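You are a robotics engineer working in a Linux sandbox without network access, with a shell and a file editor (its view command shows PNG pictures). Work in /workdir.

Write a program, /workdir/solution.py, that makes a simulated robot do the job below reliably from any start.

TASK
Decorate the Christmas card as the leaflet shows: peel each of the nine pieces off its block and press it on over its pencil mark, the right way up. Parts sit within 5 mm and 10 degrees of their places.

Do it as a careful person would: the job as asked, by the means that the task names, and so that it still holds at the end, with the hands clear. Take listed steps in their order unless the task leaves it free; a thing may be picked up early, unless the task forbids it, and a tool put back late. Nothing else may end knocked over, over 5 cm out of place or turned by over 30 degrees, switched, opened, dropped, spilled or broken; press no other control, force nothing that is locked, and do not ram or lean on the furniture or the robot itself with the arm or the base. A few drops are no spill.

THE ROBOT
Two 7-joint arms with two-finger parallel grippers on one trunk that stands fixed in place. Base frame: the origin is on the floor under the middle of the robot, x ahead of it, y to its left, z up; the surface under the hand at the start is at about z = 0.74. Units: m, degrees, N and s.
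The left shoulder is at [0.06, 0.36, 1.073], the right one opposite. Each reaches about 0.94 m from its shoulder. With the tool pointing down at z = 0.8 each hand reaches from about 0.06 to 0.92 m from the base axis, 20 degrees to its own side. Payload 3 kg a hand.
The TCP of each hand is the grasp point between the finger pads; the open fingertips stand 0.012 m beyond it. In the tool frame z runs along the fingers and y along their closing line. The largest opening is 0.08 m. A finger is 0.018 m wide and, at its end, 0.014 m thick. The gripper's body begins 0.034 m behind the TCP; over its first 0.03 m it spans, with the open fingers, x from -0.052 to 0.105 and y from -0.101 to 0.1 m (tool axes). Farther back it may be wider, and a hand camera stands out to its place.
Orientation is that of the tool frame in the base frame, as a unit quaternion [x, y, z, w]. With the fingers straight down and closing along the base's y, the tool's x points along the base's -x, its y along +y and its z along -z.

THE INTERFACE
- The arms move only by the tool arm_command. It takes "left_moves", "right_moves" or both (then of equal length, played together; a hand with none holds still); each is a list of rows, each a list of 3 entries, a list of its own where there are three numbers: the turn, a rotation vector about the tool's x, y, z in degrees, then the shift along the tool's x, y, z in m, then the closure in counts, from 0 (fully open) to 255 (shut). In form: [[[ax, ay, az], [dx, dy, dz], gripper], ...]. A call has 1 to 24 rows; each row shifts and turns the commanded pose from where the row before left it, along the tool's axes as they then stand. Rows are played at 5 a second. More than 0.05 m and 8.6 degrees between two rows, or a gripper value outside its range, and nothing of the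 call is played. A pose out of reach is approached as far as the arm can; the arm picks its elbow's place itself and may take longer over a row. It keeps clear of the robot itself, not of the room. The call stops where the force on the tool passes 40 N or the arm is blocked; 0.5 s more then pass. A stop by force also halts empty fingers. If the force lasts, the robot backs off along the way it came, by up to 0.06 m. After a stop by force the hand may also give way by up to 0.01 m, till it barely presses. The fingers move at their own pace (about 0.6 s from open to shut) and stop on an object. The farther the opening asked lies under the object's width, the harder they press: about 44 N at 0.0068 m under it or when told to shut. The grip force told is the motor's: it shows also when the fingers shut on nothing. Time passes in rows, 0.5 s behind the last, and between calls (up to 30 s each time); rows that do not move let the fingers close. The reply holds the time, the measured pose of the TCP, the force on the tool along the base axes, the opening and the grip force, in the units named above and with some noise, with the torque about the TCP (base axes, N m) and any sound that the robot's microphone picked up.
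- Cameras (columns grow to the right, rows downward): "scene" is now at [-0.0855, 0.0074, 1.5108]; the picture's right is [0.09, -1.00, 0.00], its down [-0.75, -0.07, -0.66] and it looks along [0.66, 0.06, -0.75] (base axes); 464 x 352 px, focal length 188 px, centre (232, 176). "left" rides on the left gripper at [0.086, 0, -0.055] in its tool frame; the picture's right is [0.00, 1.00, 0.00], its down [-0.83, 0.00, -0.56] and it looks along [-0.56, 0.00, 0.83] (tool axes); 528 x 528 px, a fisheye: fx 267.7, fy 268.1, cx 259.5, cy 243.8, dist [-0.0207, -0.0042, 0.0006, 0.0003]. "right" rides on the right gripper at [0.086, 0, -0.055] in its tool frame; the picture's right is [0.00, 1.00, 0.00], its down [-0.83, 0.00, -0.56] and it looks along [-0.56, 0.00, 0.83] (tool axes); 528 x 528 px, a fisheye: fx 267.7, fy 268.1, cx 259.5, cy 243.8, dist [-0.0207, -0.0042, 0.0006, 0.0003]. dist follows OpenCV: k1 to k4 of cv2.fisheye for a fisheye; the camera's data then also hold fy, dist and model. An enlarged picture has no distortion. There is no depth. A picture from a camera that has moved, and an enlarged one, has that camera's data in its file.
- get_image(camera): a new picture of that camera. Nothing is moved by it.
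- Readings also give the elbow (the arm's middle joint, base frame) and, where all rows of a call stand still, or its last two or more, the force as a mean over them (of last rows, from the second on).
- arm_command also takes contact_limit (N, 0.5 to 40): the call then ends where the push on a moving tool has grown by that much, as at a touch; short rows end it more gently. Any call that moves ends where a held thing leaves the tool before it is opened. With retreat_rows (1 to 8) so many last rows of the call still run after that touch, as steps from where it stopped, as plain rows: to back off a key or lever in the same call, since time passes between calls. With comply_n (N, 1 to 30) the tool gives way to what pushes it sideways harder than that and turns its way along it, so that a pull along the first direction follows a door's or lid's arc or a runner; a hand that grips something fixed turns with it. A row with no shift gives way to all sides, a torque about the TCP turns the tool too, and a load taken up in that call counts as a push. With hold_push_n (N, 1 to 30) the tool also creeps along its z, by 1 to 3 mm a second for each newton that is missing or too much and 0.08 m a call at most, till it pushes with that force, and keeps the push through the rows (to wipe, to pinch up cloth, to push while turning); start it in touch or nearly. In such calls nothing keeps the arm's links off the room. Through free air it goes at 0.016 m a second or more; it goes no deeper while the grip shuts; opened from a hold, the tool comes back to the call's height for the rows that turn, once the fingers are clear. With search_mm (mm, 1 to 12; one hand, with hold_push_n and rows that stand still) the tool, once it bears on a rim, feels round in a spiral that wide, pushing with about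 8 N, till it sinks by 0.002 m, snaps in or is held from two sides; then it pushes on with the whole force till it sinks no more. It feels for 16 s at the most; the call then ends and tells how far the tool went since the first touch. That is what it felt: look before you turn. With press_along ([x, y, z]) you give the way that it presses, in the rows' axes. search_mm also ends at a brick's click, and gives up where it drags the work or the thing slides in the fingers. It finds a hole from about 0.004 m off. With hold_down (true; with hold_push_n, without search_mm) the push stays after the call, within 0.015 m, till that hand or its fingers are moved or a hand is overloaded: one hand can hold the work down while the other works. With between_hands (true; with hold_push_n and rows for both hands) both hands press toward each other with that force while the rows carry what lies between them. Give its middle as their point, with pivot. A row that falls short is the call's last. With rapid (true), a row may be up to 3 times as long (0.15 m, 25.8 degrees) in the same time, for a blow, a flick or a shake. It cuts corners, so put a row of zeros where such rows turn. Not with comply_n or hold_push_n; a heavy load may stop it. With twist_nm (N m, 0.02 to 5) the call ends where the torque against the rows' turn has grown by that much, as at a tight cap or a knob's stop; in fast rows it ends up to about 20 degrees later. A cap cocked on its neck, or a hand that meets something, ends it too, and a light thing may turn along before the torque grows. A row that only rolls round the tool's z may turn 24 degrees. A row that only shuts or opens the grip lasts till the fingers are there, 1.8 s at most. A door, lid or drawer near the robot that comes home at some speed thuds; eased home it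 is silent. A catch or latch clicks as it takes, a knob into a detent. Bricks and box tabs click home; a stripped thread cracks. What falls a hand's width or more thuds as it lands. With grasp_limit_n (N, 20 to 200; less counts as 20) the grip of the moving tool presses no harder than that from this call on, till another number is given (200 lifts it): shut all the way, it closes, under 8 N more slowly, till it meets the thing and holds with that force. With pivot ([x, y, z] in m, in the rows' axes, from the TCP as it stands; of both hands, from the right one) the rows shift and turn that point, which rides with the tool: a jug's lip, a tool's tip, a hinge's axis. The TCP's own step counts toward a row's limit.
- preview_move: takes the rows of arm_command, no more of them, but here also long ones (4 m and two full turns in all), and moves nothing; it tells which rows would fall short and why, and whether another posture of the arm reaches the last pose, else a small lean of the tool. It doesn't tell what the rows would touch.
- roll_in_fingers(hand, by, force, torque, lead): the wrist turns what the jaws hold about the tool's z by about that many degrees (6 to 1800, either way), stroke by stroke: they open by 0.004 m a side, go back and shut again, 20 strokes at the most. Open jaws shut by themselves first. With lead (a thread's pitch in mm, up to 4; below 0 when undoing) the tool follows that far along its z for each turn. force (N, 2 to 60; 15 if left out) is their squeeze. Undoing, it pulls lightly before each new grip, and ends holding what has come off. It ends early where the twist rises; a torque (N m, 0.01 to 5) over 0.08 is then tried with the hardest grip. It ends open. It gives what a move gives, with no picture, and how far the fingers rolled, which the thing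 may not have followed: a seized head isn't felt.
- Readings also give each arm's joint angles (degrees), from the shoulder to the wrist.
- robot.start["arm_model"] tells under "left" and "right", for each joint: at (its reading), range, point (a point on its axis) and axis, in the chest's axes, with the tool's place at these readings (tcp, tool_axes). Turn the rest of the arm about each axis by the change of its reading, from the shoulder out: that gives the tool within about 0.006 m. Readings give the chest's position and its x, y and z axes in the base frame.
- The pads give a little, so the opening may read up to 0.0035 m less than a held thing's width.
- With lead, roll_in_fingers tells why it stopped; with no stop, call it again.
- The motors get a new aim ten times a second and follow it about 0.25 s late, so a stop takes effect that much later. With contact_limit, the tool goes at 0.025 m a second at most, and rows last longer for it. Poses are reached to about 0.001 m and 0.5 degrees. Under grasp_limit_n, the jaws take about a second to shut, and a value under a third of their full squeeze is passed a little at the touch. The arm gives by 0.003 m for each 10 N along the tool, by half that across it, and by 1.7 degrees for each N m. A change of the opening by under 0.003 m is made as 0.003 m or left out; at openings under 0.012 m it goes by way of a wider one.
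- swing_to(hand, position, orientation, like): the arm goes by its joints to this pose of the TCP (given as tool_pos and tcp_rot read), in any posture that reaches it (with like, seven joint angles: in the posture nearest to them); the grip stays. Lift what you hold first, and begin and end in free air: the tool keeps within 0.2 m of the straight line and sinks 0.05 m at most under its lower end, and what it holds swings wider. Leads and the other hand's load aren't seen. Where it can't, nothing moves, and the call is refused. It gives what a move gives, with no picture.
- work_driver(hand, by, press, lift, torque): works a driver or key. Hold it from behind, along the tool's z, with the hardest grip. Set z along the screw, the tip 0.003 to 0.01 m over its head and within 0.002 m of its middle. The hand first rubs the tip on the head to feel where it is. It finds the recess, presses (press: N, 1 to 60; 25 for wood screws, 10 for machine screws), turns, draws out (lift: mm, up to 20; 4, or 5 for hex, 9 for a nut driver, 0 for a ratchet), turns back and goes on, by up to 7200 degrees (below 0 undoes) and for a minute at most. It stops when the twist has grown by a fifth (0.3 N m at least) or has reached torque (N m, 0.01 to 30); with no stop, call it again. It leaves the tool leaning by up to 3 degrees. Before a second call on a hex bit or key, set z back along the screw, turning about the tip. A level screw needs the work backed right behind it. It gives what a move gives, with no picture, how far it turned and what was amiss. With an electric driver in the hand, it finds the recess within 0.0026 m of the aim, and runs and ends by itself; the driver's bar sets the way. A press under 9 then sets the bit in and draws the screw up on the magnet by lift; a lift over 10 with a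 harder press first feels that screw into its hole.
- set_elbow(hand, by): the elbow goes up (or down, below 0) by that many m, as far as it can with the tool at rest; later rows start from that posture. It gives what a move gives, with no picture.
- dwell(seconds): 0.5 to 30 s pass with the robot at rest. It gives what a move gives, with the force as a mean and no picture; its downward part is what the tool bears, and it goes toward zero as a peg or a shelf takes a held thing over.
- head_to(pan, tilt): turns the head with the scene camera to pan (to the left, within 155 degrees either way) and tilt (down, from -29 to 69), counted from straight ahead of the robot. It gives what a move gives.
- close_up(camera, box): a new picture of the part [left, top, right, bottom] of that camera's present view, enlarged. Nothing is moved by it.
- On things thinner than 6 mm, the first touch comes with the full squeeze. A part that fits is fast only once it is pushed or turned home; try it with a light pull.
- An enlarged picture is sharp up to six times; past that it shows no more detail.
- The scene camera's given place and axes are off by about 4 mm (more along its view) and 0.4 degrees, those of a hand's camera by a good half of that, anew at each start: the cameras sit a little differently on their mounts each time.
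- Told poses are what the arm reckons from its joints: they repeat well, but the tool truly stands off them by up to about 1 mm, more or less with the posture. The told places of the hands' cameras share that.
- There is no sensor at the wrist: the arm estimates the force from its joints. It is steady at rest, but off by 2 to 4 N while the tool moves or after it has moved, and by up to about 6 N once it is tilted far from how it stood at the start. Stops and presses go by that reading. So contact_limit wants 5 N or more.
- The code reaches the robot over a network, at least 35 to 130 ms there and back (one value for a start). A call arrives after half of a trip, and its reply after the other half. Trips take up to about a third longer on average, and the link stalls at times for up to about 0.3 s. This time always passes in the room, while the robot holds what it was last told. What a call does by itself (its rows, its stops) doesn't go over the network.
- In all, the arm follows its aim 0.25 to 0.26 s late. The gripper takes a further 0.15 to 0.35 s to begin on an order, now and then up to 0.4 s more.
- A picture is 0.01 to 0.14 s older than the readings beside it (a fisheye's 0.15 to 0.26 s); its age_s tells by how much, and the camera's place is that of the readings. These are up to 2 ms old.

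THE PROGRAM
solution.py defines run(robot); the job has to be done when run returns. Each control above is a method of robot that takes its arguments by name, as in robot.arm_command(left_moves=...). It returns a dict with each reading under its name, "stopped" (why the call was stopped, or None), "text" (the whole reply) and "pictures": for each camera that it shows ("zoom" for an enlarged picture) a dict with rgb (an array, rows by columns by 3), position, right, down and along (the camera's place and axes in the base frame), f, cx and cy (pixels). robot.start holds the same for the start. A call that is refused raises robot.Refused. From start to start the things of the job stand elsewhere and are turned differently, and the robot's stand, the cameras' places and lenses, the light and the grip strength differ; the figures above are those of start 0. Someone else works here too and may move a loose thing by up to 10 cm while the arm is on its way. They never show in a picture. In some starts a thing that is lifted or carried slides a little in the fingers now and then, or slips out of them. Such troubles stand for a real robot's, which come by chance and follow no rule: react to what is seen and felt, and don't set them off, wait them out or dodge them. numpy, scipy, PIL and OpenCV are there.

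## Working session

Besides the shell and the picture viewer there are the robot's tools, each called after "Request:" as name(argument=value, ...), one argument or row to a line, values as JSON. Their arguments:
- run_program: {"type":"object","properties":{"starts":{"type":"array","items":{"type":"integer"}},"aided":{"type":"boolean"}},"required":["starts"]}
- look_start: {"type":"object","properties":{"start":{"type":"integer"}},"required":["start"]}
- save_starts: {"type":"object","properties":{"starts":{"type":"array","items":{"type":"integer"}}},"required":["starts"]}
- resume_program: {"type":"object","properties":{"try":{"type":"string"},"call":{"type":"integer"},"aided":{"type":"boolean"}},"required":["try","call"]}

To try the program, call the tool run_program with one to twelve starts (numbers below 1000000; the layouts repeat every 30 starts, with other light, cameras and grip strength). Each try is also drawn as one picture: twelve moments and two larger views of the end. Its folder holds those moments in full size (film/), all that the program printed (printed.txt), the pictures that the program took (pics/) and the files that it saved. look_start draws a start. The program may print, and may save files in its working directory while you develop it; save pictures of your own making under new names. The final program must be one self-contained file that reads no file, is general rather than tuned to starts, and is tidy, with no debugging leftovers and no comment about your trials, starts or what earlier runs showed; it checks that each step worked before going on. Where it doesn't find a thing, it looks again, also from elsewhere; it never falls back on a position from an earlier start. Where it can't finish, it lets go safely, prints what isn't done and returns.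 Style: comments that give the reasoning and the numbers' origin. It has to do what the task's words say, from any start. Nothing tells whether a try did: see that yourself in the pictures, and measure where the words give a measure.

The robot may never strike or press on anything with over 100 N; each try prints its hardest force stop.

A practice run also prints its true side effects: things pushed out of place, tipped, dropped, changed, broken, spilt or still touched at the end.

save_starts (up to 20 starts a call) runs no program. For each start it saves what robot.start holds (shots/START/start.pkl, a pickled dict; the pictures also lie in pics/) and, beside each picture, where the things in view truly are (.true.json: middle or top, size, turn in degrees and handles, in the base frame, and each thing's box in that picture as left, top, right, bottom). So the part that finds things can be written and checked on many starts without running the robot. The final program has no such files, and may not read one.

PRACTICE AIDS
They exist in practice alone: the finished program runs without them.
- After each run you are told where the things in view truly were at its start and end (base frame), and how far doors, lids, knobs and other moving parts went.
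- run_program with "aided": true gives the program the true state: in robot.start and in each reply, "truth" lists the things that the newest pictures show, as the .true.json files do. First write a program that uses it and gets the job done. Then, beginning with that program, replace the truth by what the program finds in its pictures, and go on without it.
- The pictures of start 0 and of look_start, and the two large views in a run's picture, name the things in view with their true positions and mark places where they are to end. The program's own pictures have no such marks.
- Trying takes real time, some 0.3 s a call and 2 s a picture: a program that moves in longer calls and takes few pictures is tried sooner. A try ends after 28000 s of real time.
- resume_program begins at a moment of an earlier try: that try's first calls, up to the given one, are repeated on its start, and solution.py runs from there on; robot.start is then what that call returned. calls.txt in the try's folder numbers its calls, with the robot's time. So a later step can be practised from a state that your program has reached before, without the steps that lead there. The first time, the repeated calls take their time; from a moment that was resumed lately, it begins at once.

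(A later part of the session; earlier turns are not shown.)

```bash
cd /workdir; cat src/e_job.py; cat dev.py exp_drop.py sh.sh mk.sh
```

```text
# ---------------------------------------------------------------- the job

class Job:
    def __init__(self, robot):
        self.robot = robot
        self.hands = [Hand(robot, "right"), Hand(robot, "left")]
        self.card, self.card_seen, self.pieces = TABLE, False, []

    # Moving and looking

    def play(self, path, **options):
        """Plays a path while the other hand makes room. False if a force or a slip stopped it."""
        paths = [path] + [self.way_to_park(hand) for hand in self.hands
                          if hand is not path.hand and distance(hand.pose, self.parking(hand)) > 30 * MM]
        count = max(len(each.rows) for each in paths)
        for each in paths:
            each.hold(count - len(each.rows))
        for first in range(0, count, 24):
            moves = {each.hand.name + "_moves": each.rows[first:first + 24] for each in paths}
            reply = self.robot.arm_command(**moves, **options)
            for each in paths:
                each.hand.read(reply)
            if reply["stopped"]:
                return False
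        path.hand.closure = path.closure
        return True

    def parking(self, hand):
        """Over the board's end; not close to the shoulder, where the elbow would swing out toward the wall."""
        return np.array([max(self.card[0], 0.52), self.card[1] + 0.3 * hand.side, self.card[2] + 0.1, hand.pose[3]])

    def way_to_park(self, hand):
        return Path(hand).rise(self.card[2] + CLEAR).to(self.parking(hand))

    def travel(self, hand, pose, opening):
        """Goes to a pose at or over the clear height and lets the arm settle, as a picture is 0.2 s old.
        Fingers that hold a piece stay shut; empty ones are freed of the grip limit, which slows them."""
        path = Path(hand).rise(self.card[2] + CLEAR)
        if hand.holding:
            return self.play(path.to(pose, CARRY_STEP).hold())
        return self.play(path.to(pose, opening=opening).hold(), grasp_limit_n=200)

    def look_at(self, hand, spot, height, yaw):
        """A picture from that high over a spot. The camera looks ahead, so it stands a little short of it."""
        pose = compose(np.append(spot[:2], [self.card[2], yaw]),
                       [CAMERA[0] - 0.2 * height, 0, height + CAMERA[2] - TIP, 0])
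        pose[:2] = hand.shoulder + (pose[:2] - hand.shoulder) * min(1, REACH / distance(pose, hand.shoulder))
        self.travel(hand, pose, WIDE)
        return hand.picture()

    def let_go(self, hand):
        """Lowers whatever is still held till it touches, and opens."""
        if hand.holding:
            self.play(Path(hand).height(self.card[2] + BOARD_TOP - 3 * MM, 5 * MM), contact_limit=6)
            self.play(Path(hand).hold(opening=hand.opening + RELEASE))

    # The card

    def card_guesses(self, hand):
        """Where the card may be: as last seen or as the first pictures show, then as the head sees it."""
        def spotted(pictures):
            spots = [spot_card(Picture(data), at_height(TABLE, self.card[2]), TABLE_HALF) for data in pictures]
            return [pose for pose, score in sorted(spots, key=lambda spot: -spot[1]) if score > ROUGH_MATCH]
        yield from [self.card] if self.card_seen else spotted(self.robot.start["pictures"].values())
        for pan in (0, 30, -30):
            self.play(self.way_to_park(hand))
            self.robot.head_to(pan=pan, tilt=50)
            yield from spotted([self.robot.get_image(camera="scene")["pictures"]["scene"]])

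    def find_card(self, hand):
        """Finds the card afresh and gives the picture of it. Its height is kept from the first time."""
        for guess in self.card_guesses(hand):
            picture = self.look_at(hand, guess, HIGH, 0)
            card = fit_card(picture, spot_card(picture, guess, 0.22)[0], free_height=not self.pieces)
            if card is not None:
                self.card, self.card_seen = at_height(card, self.card[2] if self.card_seen else card[2]), True
                return picture
        raise Trouble("the card is nowhere to be seen")

    def follow_card(self, picture):
        """Takes the card's pose from a picture near it. False if it is not about where it was."""
        card = fit_card(picture, self.card)
        if card is not None:
            self.card = card
        return card is not None

    def feel_card(self, hand):
        """Sets the hand's height scale by touching the bare card, till two touches agree."""
        self.travel(hand, np.append(self.card[:3] + [0, 0, CLEAR], 0), 30 * MM)
        touches = []
        while len(touches) < 2 or abs(touches[-1] - touches[-2]) > 0.5 * MM:
            if len(touches) == 5 or self.play(Path(hand).height(self.card[2] - 15 * MM, 2 * MM), contact_limit=6):
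                raise Trouble(f"the {hand.name} hand does not feel the card")
            touches.append(hand.pose[2])
            self.play(Path(hand).height(hand.pose[2] + 3 * MM))
        error = np.mean(touches[-2:]) - self.card[2]
        hand.tip, hand.pose = hand.tip + error, hand.pose - [0, 0, error, 0]

    def calibrate(self, hand):
        """Fits the hand's height, its camera's mount and its white to the card; gives the pictures used."""
        for _ in range(3):
            pictures = [self.find_card(hand)]
            self.feel_card(hand)
            pictures += [self.look_at(hand, self.card, LOW, hand.outward / 2),
                         self.look_at(hand, self.card, WHOLE_CARD, hand.outward)]
            views = [(picture, fit_card(picture, self.card, free_height=True)) for picture in pictures]
            if any(card is None for _, card in views):
                continue
            mount, card, miss = fit_mount(views, self.card[2])
            if miss < 0.5 * MM:     # pictures of a card at rest fit to 0.2 mm
                rgb, seen = Picture(pictures[-1].data, WIDE, mount).top_view(card, CARD_HALF, MM)
                white = np.median(rgb[seen], axis=0)
                self.card, hand.mount, hand.white = card, mount, white / white.mean()
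                return [Picture(picture.data, WIDE, hand.mount, hand.white) for picture in pictures]
        raise Trouble(f"the {hand.name} camera's pictures of the card do not agree")

    # Finding the pieces

    def others(self, piece):
        return [(other, compose(self.card, other.place)) for other in self.pieces
                if other is not piece and other.place is not None]

    def floor(self, points, piece):
        """The height of whatever is under these points, this piece apart."""
        local = np.abs(to_local(self.card, points))
        on_card = np.all(local < CARD_HALF + BORDER, axis=-1)
        levels = [(BLOCK_TOP, np.all(local < PLINTH_HALF, axis=-1)), (0, on_card),
                  (STOP_TOP, np.all(np.abs(local - STOP_MIDDLE) < STOP_HALF, axis=-1) & ~on_card)]
        levels += [(BLOCK_TOP, inside(each.pad, compose(self.card, each.block), points))
                   for each in self.pieces if each.block is not None]
        levels += [(other.place[2] + other.kind.height * MM, inside(other.outline, pose, points))
                   for other, pose in self.others(piece)]
        return self.card[2] + np.max([np.where(under, height, BOARD_TOP) for height, under in levels], axis=0)

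    def seat(self, piece, pose):
        """Height and slopes of the piece's underside: it settles with its middle as low as the floor lets it."""
        planes = np.column_stack([np.ones(len(piece.sole)), piece.sole / MM])
        floor = self.floor(to_base(pose, piece.sole), piece) / MM
        height, *slope = optimize.linprog([1, 0, 0], -planes, -floor, bounds=[(None, None), (-1, 1), (-1, 1)]).x
        return height * MM, np.array(slope)

    def end_of_board(self, hand):
        return compose(self.card, [0, BOARD_END * hand.side, BLOCK_TOP, 0])

    def scan(self, piece, picture, spot, reach):
        """The best match round a spot at any turn. A piece that may have fallen is tried at every level."""
        levels = [BLOCK_TOP] if piece.block is None else [BLOCK_TOP, (BLOCK_TOP + BOARD_TOP) / 2, BOARD_TOP]
        return best_of(piece.find(picture, np.append(spot[:2], self.card[2:] + [level, way]), reach, 90,
                                  self.others(piece)) for level in levels for way in piece.ways)

    def sight(self, piece):
        """Looks straight down where the piece should be and notes where it is. Gives the picture, or None."""
        picture = self.look_at(piece.hand, compose(self.card, piece.place), LOW, piece.usual_yaw())
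        if np.all(np.abs(piece.place[:2]) < CARD_HALF) and not self.follow_card(picture):
            return None
        expected = compose(self.card, piece.place)
        pose, score = piece.find(picture, expected, 10 * MM, 15, self.others(piece))
        if score < SURE_MATCH:
            pose, score = best_of([(pose, score), self.scan(piece, picture, expected, 60 * MM)])
        if score < MATCH:
            return None
        if piece.block is not None:
            height, piece.slope = self.seat(piece, pose)
            pose = picture.at_height(pose, height)
        piece.place = relative(self.card, pose)
        return picture

    def locate(self, piece):
        """Finds a piece where it should be, else where the board has gone, else anywhere on the board.
        Gives the picture of it, or None."""
        picture = self.sight(piece)
        if picture is None:
            self.find_card(piece.hand)
            picture = self.sight(piece)
        spots = [compose(self.card, piece.place), self.end_of_board(piece.hand), self.card]
        while picture is None and spots:
            spot = spots.pop(0)
            pose, score = self.scan(piece, self.look_at(piece.hand, spot, HIGH, piece.hand.outward), spot, 0.16)
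            if score > ROUGH_MATCH:
                piece.place = relative(self.card, pose)
                picture = self.sight(piece)
        if picture is None:
            piece.place = None
        return picture

    def survey(self):
        """Finds every piece on its block, gives it to the hand on that side and learns its print."""
        for shift in (0, -60 * MM, 60 * MM):
            missing = [piece for piece in self.pieces if piece.block is None]
            if not missing:
                return
            views = {hand: self.look_at(hand, self.end_of_board(hand) + [shift, 0, 0, 0], HIGH, hand.outward)
                     for hand in self.hands[::-1]}
            for piece in missing:
                found = {hand: self.scan(piece, view, self.end_of_board(hand), 0.14) for hand, view in views.items()}
                piece.hand = max(found, key=lambda hand: found[hand][1])
                pose, score = found[piece.hand]
                piece.place = relative(self.card, pose) if score > ROUGH_MATCH else None
            for piece in sorted(missing, key=lambda piece: (piece.hand.side, abs(piece.usual_yaw()) < 45)):
                picture = None if piece.place is None else self.locate(piece)
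                piece.block = piece.place
                if picture is not None and not piece.kind.paint:
                    piece.learn(picture, compose(self.card, piece.place))

    # Putting a piece on. A grip is the hand's pose in the piece's frame.

    def choose_grip(self, piece):
        """The hand's pose and opening for taking the piece, the grip that gives, and the width it will feel.

        On its block the usual grip is free. A piece that fell may lean on an edge or lie close to something,
        so each grip is priced by how far the floor keeps the fingers from getting down beside it.
        """
        hand, rest, options = piece.hand, compose(self.card, piece.place), []
        floor = self.floor(to_base(rest, grid(90 * MM, MM)), piece) - rest[2]
        for grip, contacts, width, price in piece.holds():
            grip[3] = hand.mid_yaw + wrap(grip[3] + self.card[3] + piece.place[3] / 2 - hand.mid_yaw)
            grip[3] -= self.card[3] + piece.place[3] / 2
            pose, edges = compose(piece.place, grip), contacts @ piece.slope
            price += max(0, abs(pose[3] - piece.place[3] / 2 + self.card[3] - hand.mid_yaw) + abs(piece.place[3]) / 2 - 90) / 5
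            price += np.ptp(edges) / (4 * MM)
            price += sum(distance(pose, tried) < 6 * MM and abs(wrap(pose[3] - tried[3], 180)) < 20
                         for tried in piece.tried)
            for play in (14, 8, 4):
                opening, wanted = width + play * MM, edges.min() + piece.kind.tip_rise * MM
                tips = max(wanted, sample(floor, MM, finger_prints(grip, width, opening)[:, :2]).max())
                if opening <= WIDE:
                    options.append((price + (14 - play) / 20 + ((tips - wanted) / MM) ** 2, compose(rest, at_height(grip, tips)),
                                    opening, at_height(grip, tips - edges.min()), width))
        return min(options, key=lambda option: option[0])[1:]

    def pick(self, piece):
        """Takes the piece by its edges and gives the grip."""
        hand = piece.hand
        target, opening, grip, width = self.choose_grip(piece)
        piece.tried.append(relative(self.card, target))
        self.travel(hand, at_height(target, self.card[2] + CLEAR), opening)
        self.play(Path(hand).to(at_height(target, hand.pose[2] - 4 * MM)).to(target, 5 * MM), contact_limit=8)
        if distance(hand.pose, target) > 3 * MM or hand.pose[2] > target[2] + 2.5 * MM:
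            raise Missed
        for _ in range(3):      # a light squeeze takes a moment to build up
            self.play(Path(hand).hold(opening=0), grasp_limit_n=GRIP)
            if hand.holding:
                break
        if not 0.6 * width < hand.opening < width + 3 * MM:
            self.play(Path(hand).hold(opening=opening))
            raise Missed
        piece.pressed = False
        if piece.round:     # it has no way up, so the hand may turn to where there is room
            grip = np.append(-to_local(grip, np.zeros(2)) @ turn(piece.usual_yaw())[:2, :2].T, [grip[2], piece.usual_yaw()])
        return grip

    def goal(self, piece):
        return compose(self.card, piece.mark + [0, piece.kind.bias[0] * MM, 0, piece.kind.bias[1]])

    def carry(self, piece, grip):
        """Peels the piece off, holds it over its mark and gives the picture there.
        It stays low, so that a piece that slips lands face up and close by."""
        hand, start, hover = piece.hand, piece.hand.pose, [0, 0, CLEAR + np.ptp(piece.sole @ piece.slope), 0]
        over_mark = compose(self.goal(piece), grip) + hover
        peel = Path(hand).height(start[2] + 4 * MM, 2 * MM).height(over_mark[2], 8 * MM)
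        self.play(peel.to(over_mark, CARRY_STEP).hold())
        for _ in range(3):
            if not hand.holding:
                # A slip shows only once the fingers have closed some way, about 60 mm farther on.
                share = max(0, 1 - 60 * MM / max(distance(hand.pose, start), MM))
                piece.place = piece.place + np.append(share * relative(self.card, hand.pose)[:2]
                                                      - share * relative(self.card, start)[:2], [0, 0])
                raise Missed
            picture = hand.picture()
            if self.follow_card(picture) and distance(hand.pose, compose(self.goal(piece), grip)) < 10 * MM:
                return picture
            self.find_card(hand)
            self.travel(hand, compose(self.goal(piece), grip) + hover, 0)
        raise Trouble(f"the {piece.kind.name} cannot be brought over its mark")

    def true_grip(self, piece, grip, picture):
        """The grip as the picture shows it, for a piece may slide in the fingers. A jewel is too dark
        there to measure, but the fingers centre it."""
        if piece.round:
            return grip
        expected = compose(piece.hand.pose, relative(grip, np.zeros(4)))
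        pose, score = piece.find(picture, expected, 12 * MM, 15)
        if score < SURE_MATCH:
            # A print's size tells how high it hangs; the bow's colour does not.
            pose, score = best_of(piece.find(picture, expected + [0, 0, rise * MM, 0], 20 * MM, 70)
                                  for rise in ((0, -4, 4, 8) if piece.learnt else (0,)))
        if score < (MATCH if piece.learnt else ROUGH_MATCH):    # the fingers hide much of the bow
            return grip
        if abs(pose[2] - expected[2]) < 2.5 * MM:
            pose = picture.at_height(pose, expected[2])
        return np.append(to_local(pose, piece.hand.pose), [grip[2], grip[3] + expected[3] - pose[3]])

    def set_down(self, piece, grip):
        """Puts the piece on its mark, pushes it so that the glue takes, eases off and lets go.
        After an unusual grip a neighbour may be in the fingers' way; then they let go just above it."""
        hand, target = piece.hand, compose(self.goal(piece), grip)
        piece.place = relative(self.card, self.goal(piece))
        path = Path(hand).to(target + [0, 0, 8 * MM, 0], 9 * MM)
        under = self.floor(finger_prints(target, hand.opening, hand.opening), piece).max()
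        if under > target[2] + MM:
            path.height(under + 0.5 * MM, 4.5 * MM)
        else:
            path.to(target, 4.5 * MM).height(target[2] - 3 * MM).hold().to(target)
        self.play(path.hold(opening=hand.opening + RELEASE))

    def press(self, piece):
        """Presses the piece on with the shut fingertips, deeper till the force is there."""
        hand = piece.hand
        spot = compose(compose(self.card, piece.place), [piece.kind.grip_up * MM, 0, piece.kind.height * MM, 0])
        spot[3] = hand.pose[3]
        self.travel(hand, at_height(spot, self.card[2] + CLEAR), 0)
        path = Path(hand).to(spot + [0, 0, 4 * MM, 0], 5 * MM).height(spot[2] - PRESS_DEPTH, 4.6 * MM)
        for _ in range(3):
            self.play(path.hold(2))
            piece.pressed = hand.push > PRESS_FORCE
            if piece.pressed:
                return
            path = Path(hand).height(hand.pose[2] - 2 * MM)

    def move(self, piece):
        """One try at bringing the piece to its mark; the next look tells how it went."""
        try:
            grip = self.pick(piece)
            picture = self.carry(piece, grip)
            self.set_down(piece, self.true_grip(piece, grip, picture))
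        except Missed:
            pass
        self.let_go(piece.hand)

    def put_on(self, piece):
        """Works on a piece till it is seen pressed on at its mark, wherever it may fall in between."""
        for _ in range(ATTEMPTS):
            if piece.place is None or not self.locate(piece) or piece.done():
                return
            if piece.in_place():
                self.press(piece)
            else:
                self.move(piece)

    def inspect(self):
        """Looks at the whole card, and works again on any piece that seems to have been disturbed."""
        hand = self.hand_at_card()
        picture = self.look_at(hand, self.card, WHOLE_CARD, hand.outward)
        if not self.follow_card(picture):
            picture = self.find_card(hand)
        for piece, expected in [(piece, compose(self.card, piece.place)) for piece in self.pieces if piece.done()]:
            pose, score = piece.find(picture, expected, 6 * MM, 6)
            if score < MATCH or distance(pose, expected) > 2.5 * MM or abs(pose[3] - expected[3]) > 4:
                piece.pressed = False
                self.put_on(piece)

    # The whole

    def hand_at_card(self):
        return min(self.hands, key=lambda hand: distance(hand.pose, self.card))

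    def decorate(self):
        marks = None
        for attempt, hand in enumerate(self.hands * 2):
            if marks is None or attempt < len(self.hands):
                pictures = self.calibrate(hand)
                marks = marks or read_marks(pictures, self.card)
        if marks is None:
            raise Trouble("the pencil marks cannot be read")
        self.pieces = [Piece(kind, *mark) for kind, mark in zip(LEAFLET, marks)]
        self.survey()
        for piece in self.pieces:
            self.put_on(piece)
        self.inspect()

    def leave(self):
        """Puts down whatever is still held and takes both hands clear."""
        for hand in self.hands:
            self.let_go(hand)
        self.play(self.way_to_park(self.hand_at_card()))


def run(robot):
    job = Job(robot)
    try:
        job.decorate()
    except (Trouble, robot.Refused) as trouble:
        print("Cannot go on:", trouble)
    job.leave()
    undone = [piece.kind for piece in job.pieces if not piece.done()] if job.pieces else LEAFLET
    print("Not done: " + ", ".join(kind.name for kind in undone) if undone else "All nine pieces are on their marks.")


# ---------------- development logging
import pickle as _pk, time as _tm
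_LOG=[]; _F=open('log.txt','w'); _S={'t':0,'last':None,'truth':None}
def _p(*a):
    print(f"{_S['t']:6.1f}",*a,file=_F,flush=True)
def _f(p,card=None):
    if p is None: return 'None'
    p=np.array(p,float)
    if card is not None: p=relative(card,p)
    return '('+' '.join(f'{v:.1f}' for v in p*[1e3,1e3,1e3,1][:len(p)])+')'
class _Robot:
    def __init__(s,r): s._r=r
    def __getattr__(s,n):
        a=getattr(s._r,n)
        if n=='arm_command':
            def f(**k):
                r=a(**k); _S['t']=r['clock']; _S['last']=r; return r
            return f
        if n=='get_image':
            def f(**k):
                r=a(**k); p=dict(r['pictures'][k['camera']]); p['rgb']=cv2.imencode('.png',p['rgb'])[1]
                _S['truth']=r.get('truth')
                _LOG.append(dict(hand=k['camera'],pic=p,truth=r.get('truth'),t=_S['t'],last={k:v for k,v in (_S['last'] or {}).items() if k not in('pictures','truth')}))
                return r
            return f
        return a
def _wrap(cls,name,after,before=None):
    g=getattr(cls,name)
    def f(s,*a,**k):
        if before: before(s,*a,**k)
        t0=_tm.process_time()
        try: r=g(s,*a,**k)
        except Missed: _p('!! MISSED',name,a[0].kind.name,_f(a[0].place)); raise
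        _S['dt']=_tm.process_time()-t0
        if after: after(s,r,*a,**k)
        return r
    setattr(cls,name,f)
def _play(s,r,path,**k):
    h=path.hand; L=_S['last']; _S['job']=s
    _p('   play',h.name[0],len(path.rows),_f(h.pose,s.card),'err',_f(h.pose-path.pose),'F',L[h.name+'_force'],'w',round(h.opening*1e3,1),L[h.name+'_finger_force'],k or '',('STOP '+L['stopped'][:90]) if L['stopped'] else '','elb',round((L['right_elbow'][1]-s.card[1]),2),[l[:120] for l in L['text'].split('\n') if not l.startswith(('clock','left','right','chest','head','stopped','truth'))] or '')
_wrap(Job,'play',_play)
def _find(s,r,picture,around,reach,swing,avoid=()):
    c=_S['job'].card; tr=''
    ts=[t for t in (_S['truth'] or []) if t['name'].endswith(s.kind.name)]
    if ts:
        t=min(ts,key=lambda t:distance(t['centre'],r[0])); tp=np.array([*t['centre'][:2],t['foot_top_z'][0],t['yaw']+90])
        tr='TRUE '+_f(tp,c)+f" tilt {t['tilt']}"
    _p('  find',s.kind.name,f'#{len(_LOG)-1}',round(reach*1e3),swing,'->',_f(r[0],c),round(r[1],2),f"{_S['dt']:.2f}s",tr)
_wrap(Piece,'find',_find)
_wrap(Job,'follow_card',lambda s,r,p:_p('  follow',f'#{len(_LOG)-1}',r,_f(s.card)))
_wrap(Job,'find_card',lambda s,r,h:_p('find_card',h.name,_f(s.card)))
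_wrap(Job,'calibrate',lambda s,r,h:_p('CALIB',h.name,_f(s.card),'tip',round(h.tip*1e3,1),'mount',(h.mount[:3]*1e3).round(1),np.degrees(h.mount[3:]).round(2),h.white.round(2)))
_wrap(Job,'choose_grip',lambda s,r,p:_p(' grip',_f(r[2]),'at',_f(r[0],s.card),'open',round(r[1]*1e3,1),'width',round(r[3]*1e3,1),'slope',np.degrees(np.arctan(p.slope)).round(),f"{_S['dt']:.2f}s"))
for _n in ('pick','carry','set_down'): _wrap(Job,_n,None)
_wrap(Job,'true_grip',lambda s,r,p,g,pic:_p(' true_grip',_f(r-g)))
_wrap(Job,'sight',lambda s,r,p:r is None and _p('!! NOT SIGHTED',p.kind.name))
_wrap(Job,'put_on',lambda s,r,p:_p('RESULT',p.kind.name,p.done(),_f(p.place,p.mark) if p.place is not None else None),lambda s,p:_p('== ',p.kind.name,_f(p.place),_f(p.mark)))
_wrap(Job,'inspect',None,lambda s:_p('== inspect'))
_run=run
def run(robot):
    try: _run(_Robot(robot))
    finally:
        _p('END'); _pk.dump(_LOG,open('log.pkl','wb'))

# ---------------- experiment: let each piece fall once on its way
_carry=Job.carry; _dropped=[]
def _drop(self,piece,grip):
    if piece in _dropped: return _carry(self,piece,grip)
    _dropped.append(piece)
    rng=np.random.default_rng(int(abs(self.card[0]*1e7+self.card[1]*1e8))+len(_dropped))
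    hand=piece.hand; start=hand.pose; over=compose(self.goal(piece),grip)+[0,0,CLEAR,0]
    path=Path(hand).height(start[2]+4*MM,2*MM).height(over[2],8*MM)
    y0,y1=abs(piece.place[1]),self.goal(piece)[1]-self.card[1]; y1*=hand.side
    half=piece.kind.size[1]/2*MM
    y=0.094+rng.uniform(-0.2,1.2)*half+_LEAD if rng.random()<_EDGE else rng.uniform(y1,y0)
    share=np.clip((y0-y)/(y0-y1),0.02,0.98); mid=path.pose+share*(over-path.pose)
    path.to(mid,CARRY_STEP); d=over-mid; nxt=mid+d/np.linalg.norm(d[:2])*35*MM
    path.to(nxt,CARRY_STEP+MM,opening=hand.opening+12*MM).hold(2)
    self.play(path); piece.place=np.append(relative(self.card,mid)[:2],piece.place[2:])
    _p('!! DROP',piece.kind.name,_f(piece.place)); raise Missed
_EDGE,_LEAD=0.6,0.012
Job.carry=_drop
show () 
{ 
    awk -v n="$2" -v k="${3:-1}" '$0 ~ "==  "n {c++} c==k {print} c==k && /RESULT/ {exit}' runs/$1/log.txt | sed -e "s/{'grasp_limit_n': \(.*\)}/G\1/; s/{'contact_limit': .}//; s/STOP stopped in row.*hand): the \(.\{12\}\).*elb/STOP \1/; s/ elb .*//; s/err ([^)]*)//" | cut -c1-170
}
#!/bin/bash
cd /workdir; cat src/a_head.py src/b_vision.py src/c_piece.py src/d_motion.py src/e_job.py > vis.py
cat vis.py "$@" > solution.py
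```

```bash
cd /workdir; . ./sh.sh; show 033_start37 "ribbon bow" | head -150
```

```text
 487.6 ==  ribbon bow (-100.5 180.0 -2.0 -10.3) (-37.8 35.9 0.0 0.0)
 489.8    play l 7 (-40.4 179.5 63.2 0.3)  F [0.0, -0.5, -0.2] w 79.8 0.1 G200 
 489.8   find ribbon bow #61 10 15 -> (-99.9 179.5 -2.0 -10.4) 0.97 0.05s TRUE (-100.0 179.2 -1.6 -9.8) tilt 0
 489.8  grip (3.0 0.0 5.0 -0.0) at (-97.0 179.0 3.0 -10.4) open 54.0 width 40.0 slope [-0. -0.] 0.15s
 491.3    play l 3 (-96.7 179.0 16.0 -10.4)  F [1.0, -0.9, 0.7] w 53.8 0.1 G200 
 492.5    play l 3 (-96.8 178.9 3.3 -10.4)  F [-1.0, -0.7, 0.5] w 53.8 0.0  
 493.8    play l 1 (-96.9 178.9 3.2 -10.4)  F [0.3, -0.1, 0.7] w 39.3 15.8 G20 
 496.4    play l 10 (-57.9 89.6 21.1 -3.8)  F [-0.9, -0.4, 0.7] w 51.0 0.0  
 496.4 !! DROP ribbon bow (-71.9 121.4 -2.0 -10.4)
 497.6    play l 3 (-11.5 122.7 62.5 0.2)  F [-0.2, -1.5, -0.6] w 80.0 0.0 G200 
 497.6   find ribbon bow #62 10 15 -> (-66.3 117.9 -2.0 -37.2) 0.47 0.07s TRUE (-68.7 107.4 -10.6 -4.8) tilt 16
 497.6   find ribbon bow #62 60 90 -> (-69.8 106.6 -2.0 -2.2) 0.97 0.22s TRUE (-68.7 107.4 -10.6 -4.8) tilt 16
 497.6   find ribbon bow #62 60 90 -> (-63.0 104.4 -2.0 151.8) 0.52 0.22s TRUE (-68.7 107.4 -10.6 -4.8) tilt 16
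 497.6   find ribbon bow #62 60 90 -> (-68.7 106.1 -6.5 -1.8) 0.96 0.22s TRUE (-68.7 107.4 -10.6 -4.8) tilt 16
 497.6   find ribbon bow #62 60 90 -> (-61.9 105.0 -6.5 150.5) 0.53 0.21s TRUE (-68.7 107.4 -10.6 -4.8) tilt 16
 497.6   find ribbon bow #62 60 90 -> (-67.7 105.6 -11.0 -2.0) 0.92 0.22s TRUE (-68.7 107.4 -10.6 -4.8) tilt 16
 497.6   find ribbon bow #62 60 90 -> (-60.8 104.6 -11.0 151.0) 0.52 0.21s TRUE (-68.7 107.4 -10.6 -4.8) tilt 16
 497.6  grip (-0.0 -0.0 5.0 -90.0) at (-68.8 106.0 -1.4 -92.2) open 42.0 width 28.0 slope [ -0. -19.] 0.14s
 502.4    play l 13 (-69.6 105.5 15.8 -92.2)  F [1.2, -1.1, 0.0] w 42.0 0.0 G200 
 503.8    play l 4 (-68.2 105.7 -1.5 -92.2)  F [-0.4, -0.4, 0.4] w 42.0 0.1  
 505.2    play l 1 (-68.5 105.7 -1.5 -92.2)  F [0.2, -0.4, 0.2] w 23.6 0.0 G20 
 506.0    play l 1 (-67.6 105.8 -0.5 -92.0)  F [-1.4, -1.4, 6.4] w 11.3 10.5 G20 
 507.3    play l 1 (-68.4 105.5 -2.0 -92.4)  F [0.6, -0.6, 1.1] w 42.1 0.1  
 507.3 !! MISSED pick ribbon bow (-68.8 106.0 -6.4 -2.2)
 510.7    play l 14 (-9.0 106.7 63.7 0.5)  F [-0.3, -1.7, -0.7] w 80.0 0.0 G200 
 510.7   find ribbon bow #63 10 15 -> (-73.6 115.8 -6.4 3.2) 0.32 0.05s TRUE (-79.7 116.3 -10.6 34.2) tilt 0
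 510.7   find ribbon bow #63 60 90 -> (-80.8 116.4 -2.0 34.0) 0.92 0.23s TRUE (-79.7 116.3 -10.6 34.2) tilt 0
 510.7   find ribbon bow #63 60 90 -> (-74.7 114.0 -2.0 99.8) 0.52 0.21s TRUE (-79.7 116.3 -10.6 34.2) tilt 0
 510.7   find ribbon bow #63 60 90 -> (-80.3 116.8 -6.5 34.2) 0.96 0.22s TRUE (-79.7 116.3 -10.6 34.2) tilt 0
 510.7   find ribbon bow #63 60 90 -> (-74.3 113.8 -6.5 98.4) 0.54 0.22s TRUE (-79.7 116.3 -10.6 34.2) tilt 0
 510.7   find ribbon bow #63 60 90 -> (-79.6 117.1 -11.0 34.1) 0.96 0.21s TRUE (-79.7 116.3 -10.6 34.2) tilt 0
 510.7   find ribbon bow #63 60 90 -> (-73.7 114.1 -11.0 99.2) 0.54 0.21s TRUE (-79.7 116.3 -10.6 34.2) tilt 0
 510.7  grip (1.7 8.6 5.0 -105.0) at (-83.1 125.2 -6.0 -70.9) open 44.2 width 30.2 slope [-0. -0.] 0.14s
 514.9    play l 10 (-82.4 125.1 16.1 -71.1)  F [-0.3, -1.0, 0.0] w 44.0 0.1 G200 
 516.5    play l 5 (-83.2 125.5 -6.4 -70.8)  F [-1.4, -0.5, 1.3] w 44.0 0.0  
 517.8    play l 1 (-83.3 125.2 -6.3 -71.0)  F [-1.1, -0.7, 0.7] w 23.9 0.0 G20 
 518.6    play l 1 (-83.3 125.2 -6.2 -70.6)  F [-0.6, -1.3, 0.7] w 11.2 13.1 G20 
 519.9    play l 1 (-83.4 125.3 -6.2 -70.6)  F [-0.6, -0.5, 0.4] w 44.0 0.0  
 519.9 !! MISSED pick ribbon bow (-79.6 117.1 -11.0 34.1)
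 522.7    play l 11 (-19.5 117.0 62.7 0.0)  F [-0.5, -0.5, -0.2] w 80.0 0.1 G200 
 522.7   find ribbon bow #64 10 15 -> (-84.5 115.2 -11.0 26.2) 0.96 0.05s TRUE (-84.7 115.3 -10.6 27.2) tilt 0
 522.7  grip (-0.0 4.0 5.0 -90.0) at (-86.3 118.8 -6.0 -63.8) open 36.0 width 28.0 slope [-0. -0.] 0.15s
 525.4    play l 9 (-86.5 119.5 16.5 -63.9)  F [0.8, -0.9, 0.5] w 36.0 0.0 G200 
 527.0    play l 5 (-85.7 117.8 -6.1 -63.8)  F [-0.2, -0.2, 0.2] w 36.0 0.0  
 529.1    play l 1 (-85.7 117.9 -6.0 -63.8)  F [-0.4, -0.4, 0.6] w 20.0 0.0 G20 
 530.8    play l 1 (-85.7 118.1 -5.8 -63.9)  F [-0.8, -1.2, 0.6] w 9.0 27.6 G20 
 532.1    play l 1 (-86.1 118.5 -6.0 -63.9)  F [0.1, -0.6, 0.6] w 36.0 0.1  
 532.1 !! MISSED pick ribbon bow (-84.5 115.2 -11.0 26.2)
 534.7    play l 10 (-24.7 115.2 62.9 0.1)  F [-0.4, -0.5, -0.3] w 79.8 0.0 G200 
 534.7   find ribbon bow #65 10 15 -> (-89.6 113.2 -11.0 28.9) 0.95 0.04s TRUE (-89.7 112.3 -10.6 30.2) tilt 0
 534.7  grip (1.7 8.6 5.0 -105.0) at (-92.3 121.6 -6.0 -76.1) open 44.2 width 30.2 slope [-0. -0.] 0.15s
 537.8    play l 11 (-92.1 121.5 16.1 -75.8)  F [0.6, -0.3, 0.8] w 43.8 0.2 G200 
 539.4    play l 5 (-91.9 121.4 -5.7 -76.1)  F [-1.4, -1.1, 0.7] w 43.8 0.1  
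 540.7    play l 1 (-91.9 121.4 -5.7 -76.3)  F [-1.2, -0.9, 0.9] w 27.8 0.1 G20 
 541.5    play l 1 (-91.7 121.6 -5.5 -76.1)  F [-0.9, -1.0, 0.8] w 11.9 0.1 G20 
 542.2    play l 1 (-91.8 121.5 -5.3 -76.1)  F [-0.1, 0.7, 2.8] w 9.7 22.3 G20 
 543.6    play l 1 (-92.0 121.4 -6.0 -76.1)  F [0.1, -0.1, 0.5] w 44.7 0.0  
 543.6 !! MISSED pick ribbon bow (-89.6 113.2 -11.0 28.9)
 546.5    play l 12 (-29.9 113.8 63.1 0.3)  F [-0.4, -0.5, 0.0] w 79.8 0.0 G200 
 546.5   find ribbon bow #66 10 15 -> (-94.8 113.7 -11.0 18.4) 0.94 0.04s TRUE (-95.7 113.3 -10.6 19.2) tilt 0
 546.5  grip (-0.0 -0.0 5.0 -90.0) at (-94.8 113.7 -6.0 -71.6) open 42.0 width 28.0 slope [-0. -0.] 0.15s
 549.4    play l 10 (-94.4 113.7 16.2 -71.9)  F [0.3, -0.3, 0.2] w 41.7 0.1 G200 
 551.0    play l 5 (-94.6 113.7 -6.2 -71.4)  F [-0.5, -1.3, 1.2] w 41.7 0.1  
 552.3    play l 1 (-94.8 113.7 -6.3 -71.4)  F [-0.1, -1.5, 1.0] w 22.4 0.1 G20 
 553.1    play l 1 (-93.7 114.4 -6.0 -71.2)  F [1.2, 0.1, 0.7] w 9.1 14.4 G20 
 554.4    play l 1 (-94.7 114.0 -6.0 -71.6)  F [0.8, 0.4, 0.7] w 42.2 0.0  
 554.4 !! MISSED pick ribbon bow (-94.8 113.7 -11.0 18.4)
 557.2    play l 11 (-34.7 114.1 62.5 0.1)  F [-0.7, -1.4, 0.5] w 80.0 0.0 G200 
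 557.2   find ribbon bow #67 10 15 -> (-100.3 112.8 -11.0 16.7) 0.94 0.04s TRUE (-100.7 112.2 -10.6 17.2) tilt 0
 557.2  grip (-0.0 4.0 5.0 -90.0) at (-101.5 116.6 -6.0 -73.3) open 42.0 width 28.0 slope [-0. -0.] 0.14s
 560.1    play l 10 (-100.7 115.7 15.4 -73.5)  F [-0.6, -0.6, 0.6] w 42.0 0.0 G200 
 561.7    play l 5 (-101.4 117.2 -5.9 -72.9)  F [-0.5, -0.9, 2.2] w 42.0 0.0  
 563.3    play l 1 (-101.5 117.3 -5.8 -72.9)  F [-0.6, -0.9, 2.3] w 26.0 0.0 G20 
 564.1    play l 1 (-101.5 117.2 -5.7 -72.8)  F [-0.4, 0.1, 1.0] w 10.1 1.0 G20 
 564.9    play l 1 (-101.5 117.2 -5.7 -72.8)  F [-0.4, -0.3, 1.1] w 9.1 20.0 G20 
 566.2    play l 1 (-101.6 117.2 -5.7 -72.8)  F [0.2, -0.4, 1.2] w 42.1 0.0  
 566.2 !! MISSED pick ribbon bow (-100.3 112.8 -11.0 16.7)
 569.0    play l 11 (-40.4 112.3 62.6 0.0)  F [-0.1, -0.5, -0.1] w 80.0 0.0 G200 
 569.0   find ribbon bow #68 10 15 -> (-105.5 112.6 -11.0 20.7) 0.95 0.04s TRUE (-105.7 112.2 -10.6 21.2) tilt 0
 569.0  grip (-0.0 -4.0 5.0 -90.0) at (-104.1 108.8 -6.0 -69.3) open 42.0 width 28.0 slope [-0. -0.] 0.15s
 571.8    play l 10 (-103.7 109.1 15.5 -69.2)  F [0.9, 0.1, 0.4] w 42.0 0.0 G200 
 573.4    play l 5 (-103.9 108.5 -5.7 -69.2)  F [-1.0, -1.5, 1.5] w 42.0 0.0  
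 575.0    play l 1 (-104.0 108.7 -5.8 -69.2)  F [-0.3, -1.5, -0.1] w 30.0 0.0 G20 
 575.8    play l 1 (-104.4 108.8 -5.7 -69.2)  F [0.4, -1.7, 0.0] w 14.1 0.0 G20 
 576.6    play l 1 (-104.3 108.6 -5.5 -69.2)  F [-0.2, -1.5, 0.2] w 9.8 17.9 G20 
 577.9    play l 1 (-104.8 108.8 -5.5 -69.2)  F [0.6, -1.3, -0.2] w 41.8 0.0  
 577.9 !! MISSED pick ribbon bow (-105.5 112.6 -11.0 20.7)
 580.7    play l 11 (-44.5 112.6 62.6 0.0)  F [-0.4, -0.8, 0.2] w 79.8 0.1 G200 
 580.7   find ribbon bow #69 10 15 -> (-111.9 112.9 -11.0 15.4) 0.94 0.04s TRUE (-111.7 112.2 -10.6 16.2) tilt 0
 580.7  grip (-0.0 -0.0 5.0 -90.0) at (-111.9 112.9 -6.0 -74.6) open 42.0 width 28.0 slope [-0. -0.] 0.15s
 583.6    play l 10 (-111.9 113.0 15.2 -74.4)  F [0.8, -0.6, 0.6] w 41.8 0.0 G200 
 585.2    play l 5 (-111.9 112.5 -5.3 -74.8)  F [-0.8, 0.1, 0.3] w 41.8 0.1  
 586.6    play l 1 (-112.0 112.3 -5.3 -74.8)  F [-0.7, -0.2, -0.1] w 21.8 0.3 G20 
 587.4    play l 1 (-111.7 112.8 -5.1 -74.8)  F [0.2, 1.8, 0.0] w 9.3 21.5 G20 
 588.7    play l 1 (-112.3 112.8 -5.3 -74.8)  F [-0.8, -0.4, 0.5] w 42.1 0.1  
 588.7 !! MISSED pick ribbon bow (-111.9 112.9 -11.0 15.4)
 591.7    play l 12 (-52.0 112.9 62.6 0.6)  F [-0.6, -0.8, -0.8] w 80.0 0.1 G200 
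 591.7   find ribbon bow #70 10 15 -> (-117.7 112.1 -11.0 13.6) 0.95 0.04s TRUE (-117.7 112.2 -10.6 14.2) tilt 0
 591.7  grip (4.0 1.0 5.0 -45.0) at (-114.1 114.0 -6.0 -31.4) open 55.0 width 41.0 slope [-0. -0.] 0.14s
 593.5    play l 5 (-113.7 113.5 15.6 -31.8)  F [0.0, 0.0, 0.3] w 55.0 0.0 G200 
 595.1    play l 5 (-114.0 114.2 -6.0 -31.2)  F [0.1, -0.6, 1.0] w 55.0 0.1  
 596.6    play l 1 (-114.0 114.5 -6.1 -31.2)  F [0.1, -0.1, 1.1] w 39.0 0.0 G20 
 597.8    play l 1 (-114.2 114.5 -6.0 -31.2)  F [-1.0, -1.1, 1.2] w 18.7 0.2 G20 
 598.6    play l 1 (-114.0 114.1 -5.8 -31.2)  F [0.3, -1.1, 0.1] w 9.2 15.9 G20 
 600.4    play l 1 (-114.3 114.0 -5.8 -31.2)  F [-0.3, -0.3, 0.3] w 54.7 0.1  
 600.4 !! MISSED pick ribbon bow (-117.7 112.1 -11.0 13.6)
 602.2    play l 6 (-57.4 112.2 63.1 0.3)  F [-0.7, -0.3, 0.1] w 79.8 0.0 G200 
 602.2   find ribbon bow #71 10 15 -> (-120.3 115.7 -11.0 -8.5) 0.51 0.05s TRUE (-117.7 109.2 -10.6 58.2) tilt 0
 602.2   find ribbon bow #71 60 90 -> (-119.3 109.5 -2.0 56.6) 0.9 0.21s TRUE (-117.7 109.2 -10.6 58.2) tilt 0
 602.2   find ribbon bow #71 60 90 -> (-112.6 109.1 -2.0 121.3) 0.54 0.22s TRUE (-117.7 109.2 -10.6 58.2) tilt 0
 602.2   find ribbon bow #71 60 90 -> (-118.5 109.4 -6.5 57.0) 0.94 0.22s TRUE (-117.7 109.2 -10.6 58.2) tilt 0
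 602.2   find ribbon bow #71 60 90 -> (-111.8 109.2 -6.5 122.0) 0.54 0.21s TRUE (-117.7 109.2 -10.6 58.2) tilt 0
 602.2   find ribbon bow #71 60 90 -> (-117.7 109.4 -11.0 57.2) 0.96 0.21s TRUE (-117.7 109.2 -10.6 58.2) tilt 0
 602.2   find ribbon bow #71 60 90 -> (-111.0 109.1 -11.0 122.8) 0.54 0.21s TRUE (-117.7 109.2 -10.6 58.2) tilt 0
 602.2  grip (-0.0 4.0 5.0 -90.0) at (-121.0 111.6 -6.0 -32.8) open 42.0 width 28.0 slope [-0. -0.] 0.14s
 605.4    play l 5 (-121.0 112.4 16.0 -32.9)  F [-0.1, -1.1, -0.3] w 41.7 0.1 G200 
 607.0    play l 5 (-120.8 111.6 -6.2 -32.8)  F [0.2, -0.4, 1.8] w 41.7 0.1  
 608.4    play l 1 (-120.8 111.5 -6.0 -32.9)  F [0.4, -1.0, 1.5] w 25.7 0.0 G20 
 609.2    play l 1 (-120.8 111.8 -6.2 -32.8)  F [0.3, -1.6, 0.9] w 9.5 25.7 G20 
 610.7    play l 1 (-120.9 111.7 -6.2 -32.7)  F [0.3, -1.7, 1.0] w 42.0 0.1  
 610.7 !! MISSED pick ribbon bow (-117.7 109.4 -11.0 57.2)
 612.5    play l 6 (-57.9 109.4 63.1 0.0)  F [-1.3, -0.5, 0.0] w 80.0 0.0 G200 
 612.5   find ribbon bow #72 10 15 -> (-123.3 106.5 -11.0 57.6) 0.96 0.05s TRUE (-123.7 106.1 -10.6 58.2) tilt 0
 612.5  grip (-0.0 -4.0 5.0 -90.0) at (-120.0 104.4 -6.0 -32.4) open 42.0 width 28.0 slope [-0. -0.] 0.18s
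 614.4    play l 5 (-119.7 104.1 15.9 -32.4)  F [0.2, -1.0, 0.8] w 42.0 0.1 G200 
 616.0    play l 5 (-120.4 104.3 -6.2 -32.4)  F [0.9, 0.3, 1.4] w 42.0 0.0  
 617.4    play l 1 (-120.1 104.4 -6.0 -32.4)  F [0.8, 0.3, 1.2] w 26.0 0.0 G20 
 618.5    play l 1 (-119.9 106.2 -5.5 -32.4)  F [2.5, 3.2, 2.1] w 9.3 11.4 G20 
 620.2    play l 1 (-120.1 104.4 -5.4 -32.3)  F [0.6, -0.7, -0.2] w 42.0 0.0  
 620.2 !! MISSED pick ribbon bow (-123.3 106.5 -11.0 57.6)
 620.2 RESULT ribbon bow False (-85.6 70.6 -11.0 57.6)
```

```bash
cd /workdir; cat rep.py rep2.py err.py t8.py dat.py; ls runs | tail -30
```

```text
import sys,re,glob
for d in sorted(sum((glob.glob(f'runs/{a}_start*') for a in sys.argv[1:]),[]),key=lambda d:(d[:8],int(d.split('start')[1]))):
    L=open(d+'/log.txt').read().split('\n'); cur=None; out=[]; picks=0; res=[]
    for l in L:
        if '==  ' in l: cur=l.split('==  ')[1].split(' (')[0]; picks=0; ev=[]
        if '  grip (' in l: picks+=1; 
        if cur and ('!!' in l): ev.append(l.split('!!')[1].split('(')[0].strip().replace(cur,'').strip())
        if cur and 'true_grip' in l:
            v=[float(x) for x in l.split('(')[1].rstrip(')').split()]
            if abs(v[0])>1.5 or abs(v[1])>1.5 or abs(v[3])>3: ev.append(f'slide{v}')
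        if 'RESULT' in l:
            m=re.search(r'(True|False) (.*)',l); v=[float(x) for x in m[2].strip('()').split()] if m[2]!='None' else [99]*4
            res.append((v[0]**2+v[1]**2)**.5)
            if picks!=1 or ev or m[1]!='True' or res[-1]>2.8: out.append(f'{cur}: picks {picks} {ev} {m[1]} {m[2]}')
    elb=[float(m[1]) for l in L for m in [re.search(r'elb (-?[\d.]+)',l)] if m]
    print(d,'elb',min(elb),'end',L[-2].split()[0],*['\n     '+o for o in out])
import sys,re,glob
for d in sorted(sum((glob.glob(f'runs/{a}_start*') for a in sys.argv[1:]),[]),key=lambda d:(d[:8],int(d.split('start')[1]))):
    T=open(d+'/log.txt').read(); print(d,open(d+'/printed.txt').read().strip()[-200:])
    for part in T.split('==  ')[1:]:
        name=part.split(' (')[0]; part=part.split('RESULT'); res=part[1].split('\n')[0] if len(part)>1 else 'NO RESULT'; part=part[0]
        picks=part.count('  grip ('); ev=[e.split(' ')[-1] if 'NOT' not in e else 'unseen' for e in re.findall(r'!! (MISSED \w+|NOT SIGHTED)',part)]
        m=re.search(r'DROP[\s\S]*?TRUE \((.*?)\) tilt (\d+)',part); 
        if picks>2 or ev or 'True' not in res or (m and int(m[2])>12): print('    ',name,'| fell',m and m[1],'tilt',m and m[2],'| picks',picks,' '.join(ev),'|',res.replace(name,'').strip())
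import sys,re,glob,pickle,numpy as np
from vis import *
T={'fir twig':[(30,40)],'holly garland':[(-68,0)],'large pine cone':[(8,-4)],'small pine cone':[(61,-2)],'greeting strip':[(-37,-24)],'ribbon bow':[(-38,36)],'red jewel':[(62,-42),(-4,-43)],'gold jewel':[(30,-45)]}
E={k:[] for k in T}; A={k:[] for k in T}
for d in sum((glob.glob(f'runs/{a}_start*') for a in sys.argv[1:]),[]):
    L=pickle.load(open(d+'/log.pkl','rb')); i=None
    for l in open(d+'/log.txt'):
        m=re.search(r'find .* #(\d+)',l)
        if m: i=int(m[1])
        m=re.search(r'RESULT (.*) True \((.*)\)',l)
        if m and L[i]['truth']:
            tr=L[i]['truth']; c=[t for t in tr if t['name']=='card blank']
            if not c: continue
            c=np.array([*c[0]['centre'],c[0]['yaw']+90]); 
            offs=[np.append(to_local(c,np.array(t['centre']))/MM-g,wrap(t['yaw']+90-c[3])) for t in tr if t['name'].endswith(m[1]) for g in T[m[1]]]
            o=min(offs,key=lambda o:np.hypot(*o[:2])); me=np.array(m[2].split(),float)[[0,1,3]]
            E[m[1]].append(me-o); A[m[1]].append(o)
np.set_printoptions(precision=1,suppress=True)
for k in T:
    e=np.array(E[k]); a=np.array(A[k]); print(f'{k:16}',len(e),'meas-true mean',e.mean(0),'sd',e.std(0),'| true mean',a.mean(0),'sd',a.std(0),'max',np.hypot(a[:,0],a[:,1]).max().round(1),np.abs(a[:,2]).max().round(1))
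print(c)
from vis import *; from dat import *; import re,sys
np.set_printoptions(precision=1,suppress=True,linewidth=200)
def runinfo(run):
    T=open(f'runs/{run}/log.txt').read(); C={}
    for m in re.finditer(r'CALIB (\w+) \((.*?)\) tip \S+ mount \[(.*?)\] \[(.*?)\] \[(.*?)\]',T):
        v=[np.array(g.split(),float) for g in m.groups()[1:]]
        C[m[1]]=(v[0]*[MM,MM,MM,1],np.r_[v[1]*MM,np.radians(v[2])],v[3])
    return T,C,load(run)
def pic(L,C,i):
    e=L[i]; return Picture(e['pic'],e['last'][e['hand']+'_grip_width'],*C[e['hand']][1:])
if __name__=='__main__':
  ims=[]
  for run in sys.argv[1:]:
    T,C,L=runinfo(run)
    for m in re.finditer(r'follow #(\d+) (\w+)',T):
        i=int(m[1]); p=pic(L,C,i); card=C[L[i]['hand']][0]
        if p.origin[2]>0.86 : continue
        pts,n,ex=border_points(p,card,3*MM); good=np.abs(border_misses(card,pts,n))<2*MM
        f=fit_card(p,card)
        print(run[4:],i,m[2],np.abs(n[good]).sum(0),np.abs(ex).sum(0),None if f is None else (f-card)*[1e3,1e3,1e3,1],end=' | ')
        if m[2]=='False':
            rgb,seen=p.top_view(card,(0.11,0.09),0.4*MM); a=(np.clip(rgb,0,255)*np.where(seen,1,0.6)[...,None]).astype(np.uint8).copy()
            for reach,col in ((12*MM,(0,255,0)),):
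              for q in to_local(card,border_points(p,card,reach)[0]): cv2.circle(a,(int(q[1]/0.4e-3+a.shape[1]//2),int(q[0]/0.4e-3+a.shape[0]//2)),2,col,-1)
            ims.append(a[::-1,::-1])
    print()
  if ims: sheet(ims,4)
import pickle,numpy as np,cv2
def load(run):
    L=pickle.load(open(f'runs/{run}/log.pkl','rb'))
    for e in L: e['pic']['rgb']=cv2.imdecode(e['pic']['rgb'],1)
    return L
def sheet(ims,n,name='v/a.png',size=None):
    ims=[i if i.ndim==3 else np.dstack([i]*3) for i in ims]
    if size: ims=[cv2.resize(i,(size,size),interpolation=cv2.INTER_AREA) for i in ims]
    H=max(i.shape[0] for i in ims);W=max(i.shape[1] for i in ims)
    ims=[np.pad(i,((0,H-i.shape[0]),(0,W-i.shape[1]),(0,0))) for i in ims]
    while len(ims)%n: ims.append(ims[0]*0)
    cv2.imwrite(name,np.vstack([np.hstack(ims[i:i+n]) for i in range(0,len(ims),n)])[...,::-1].astype(np.uint8))
029_start5
029_start8
029_start9
030_start15
030_start16
030_start17
030_start18
030_start19
030_start20
030_start21
030_start22
030_start23
030_start24
030_start25
030_start26
031_start27
031_start28
031_start29
031_start31
031_start32
031_start33
032_start3
033_start27
033_start28
033_start34
033_start35
033_start36
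033_start37
033_start38
033_start39
```

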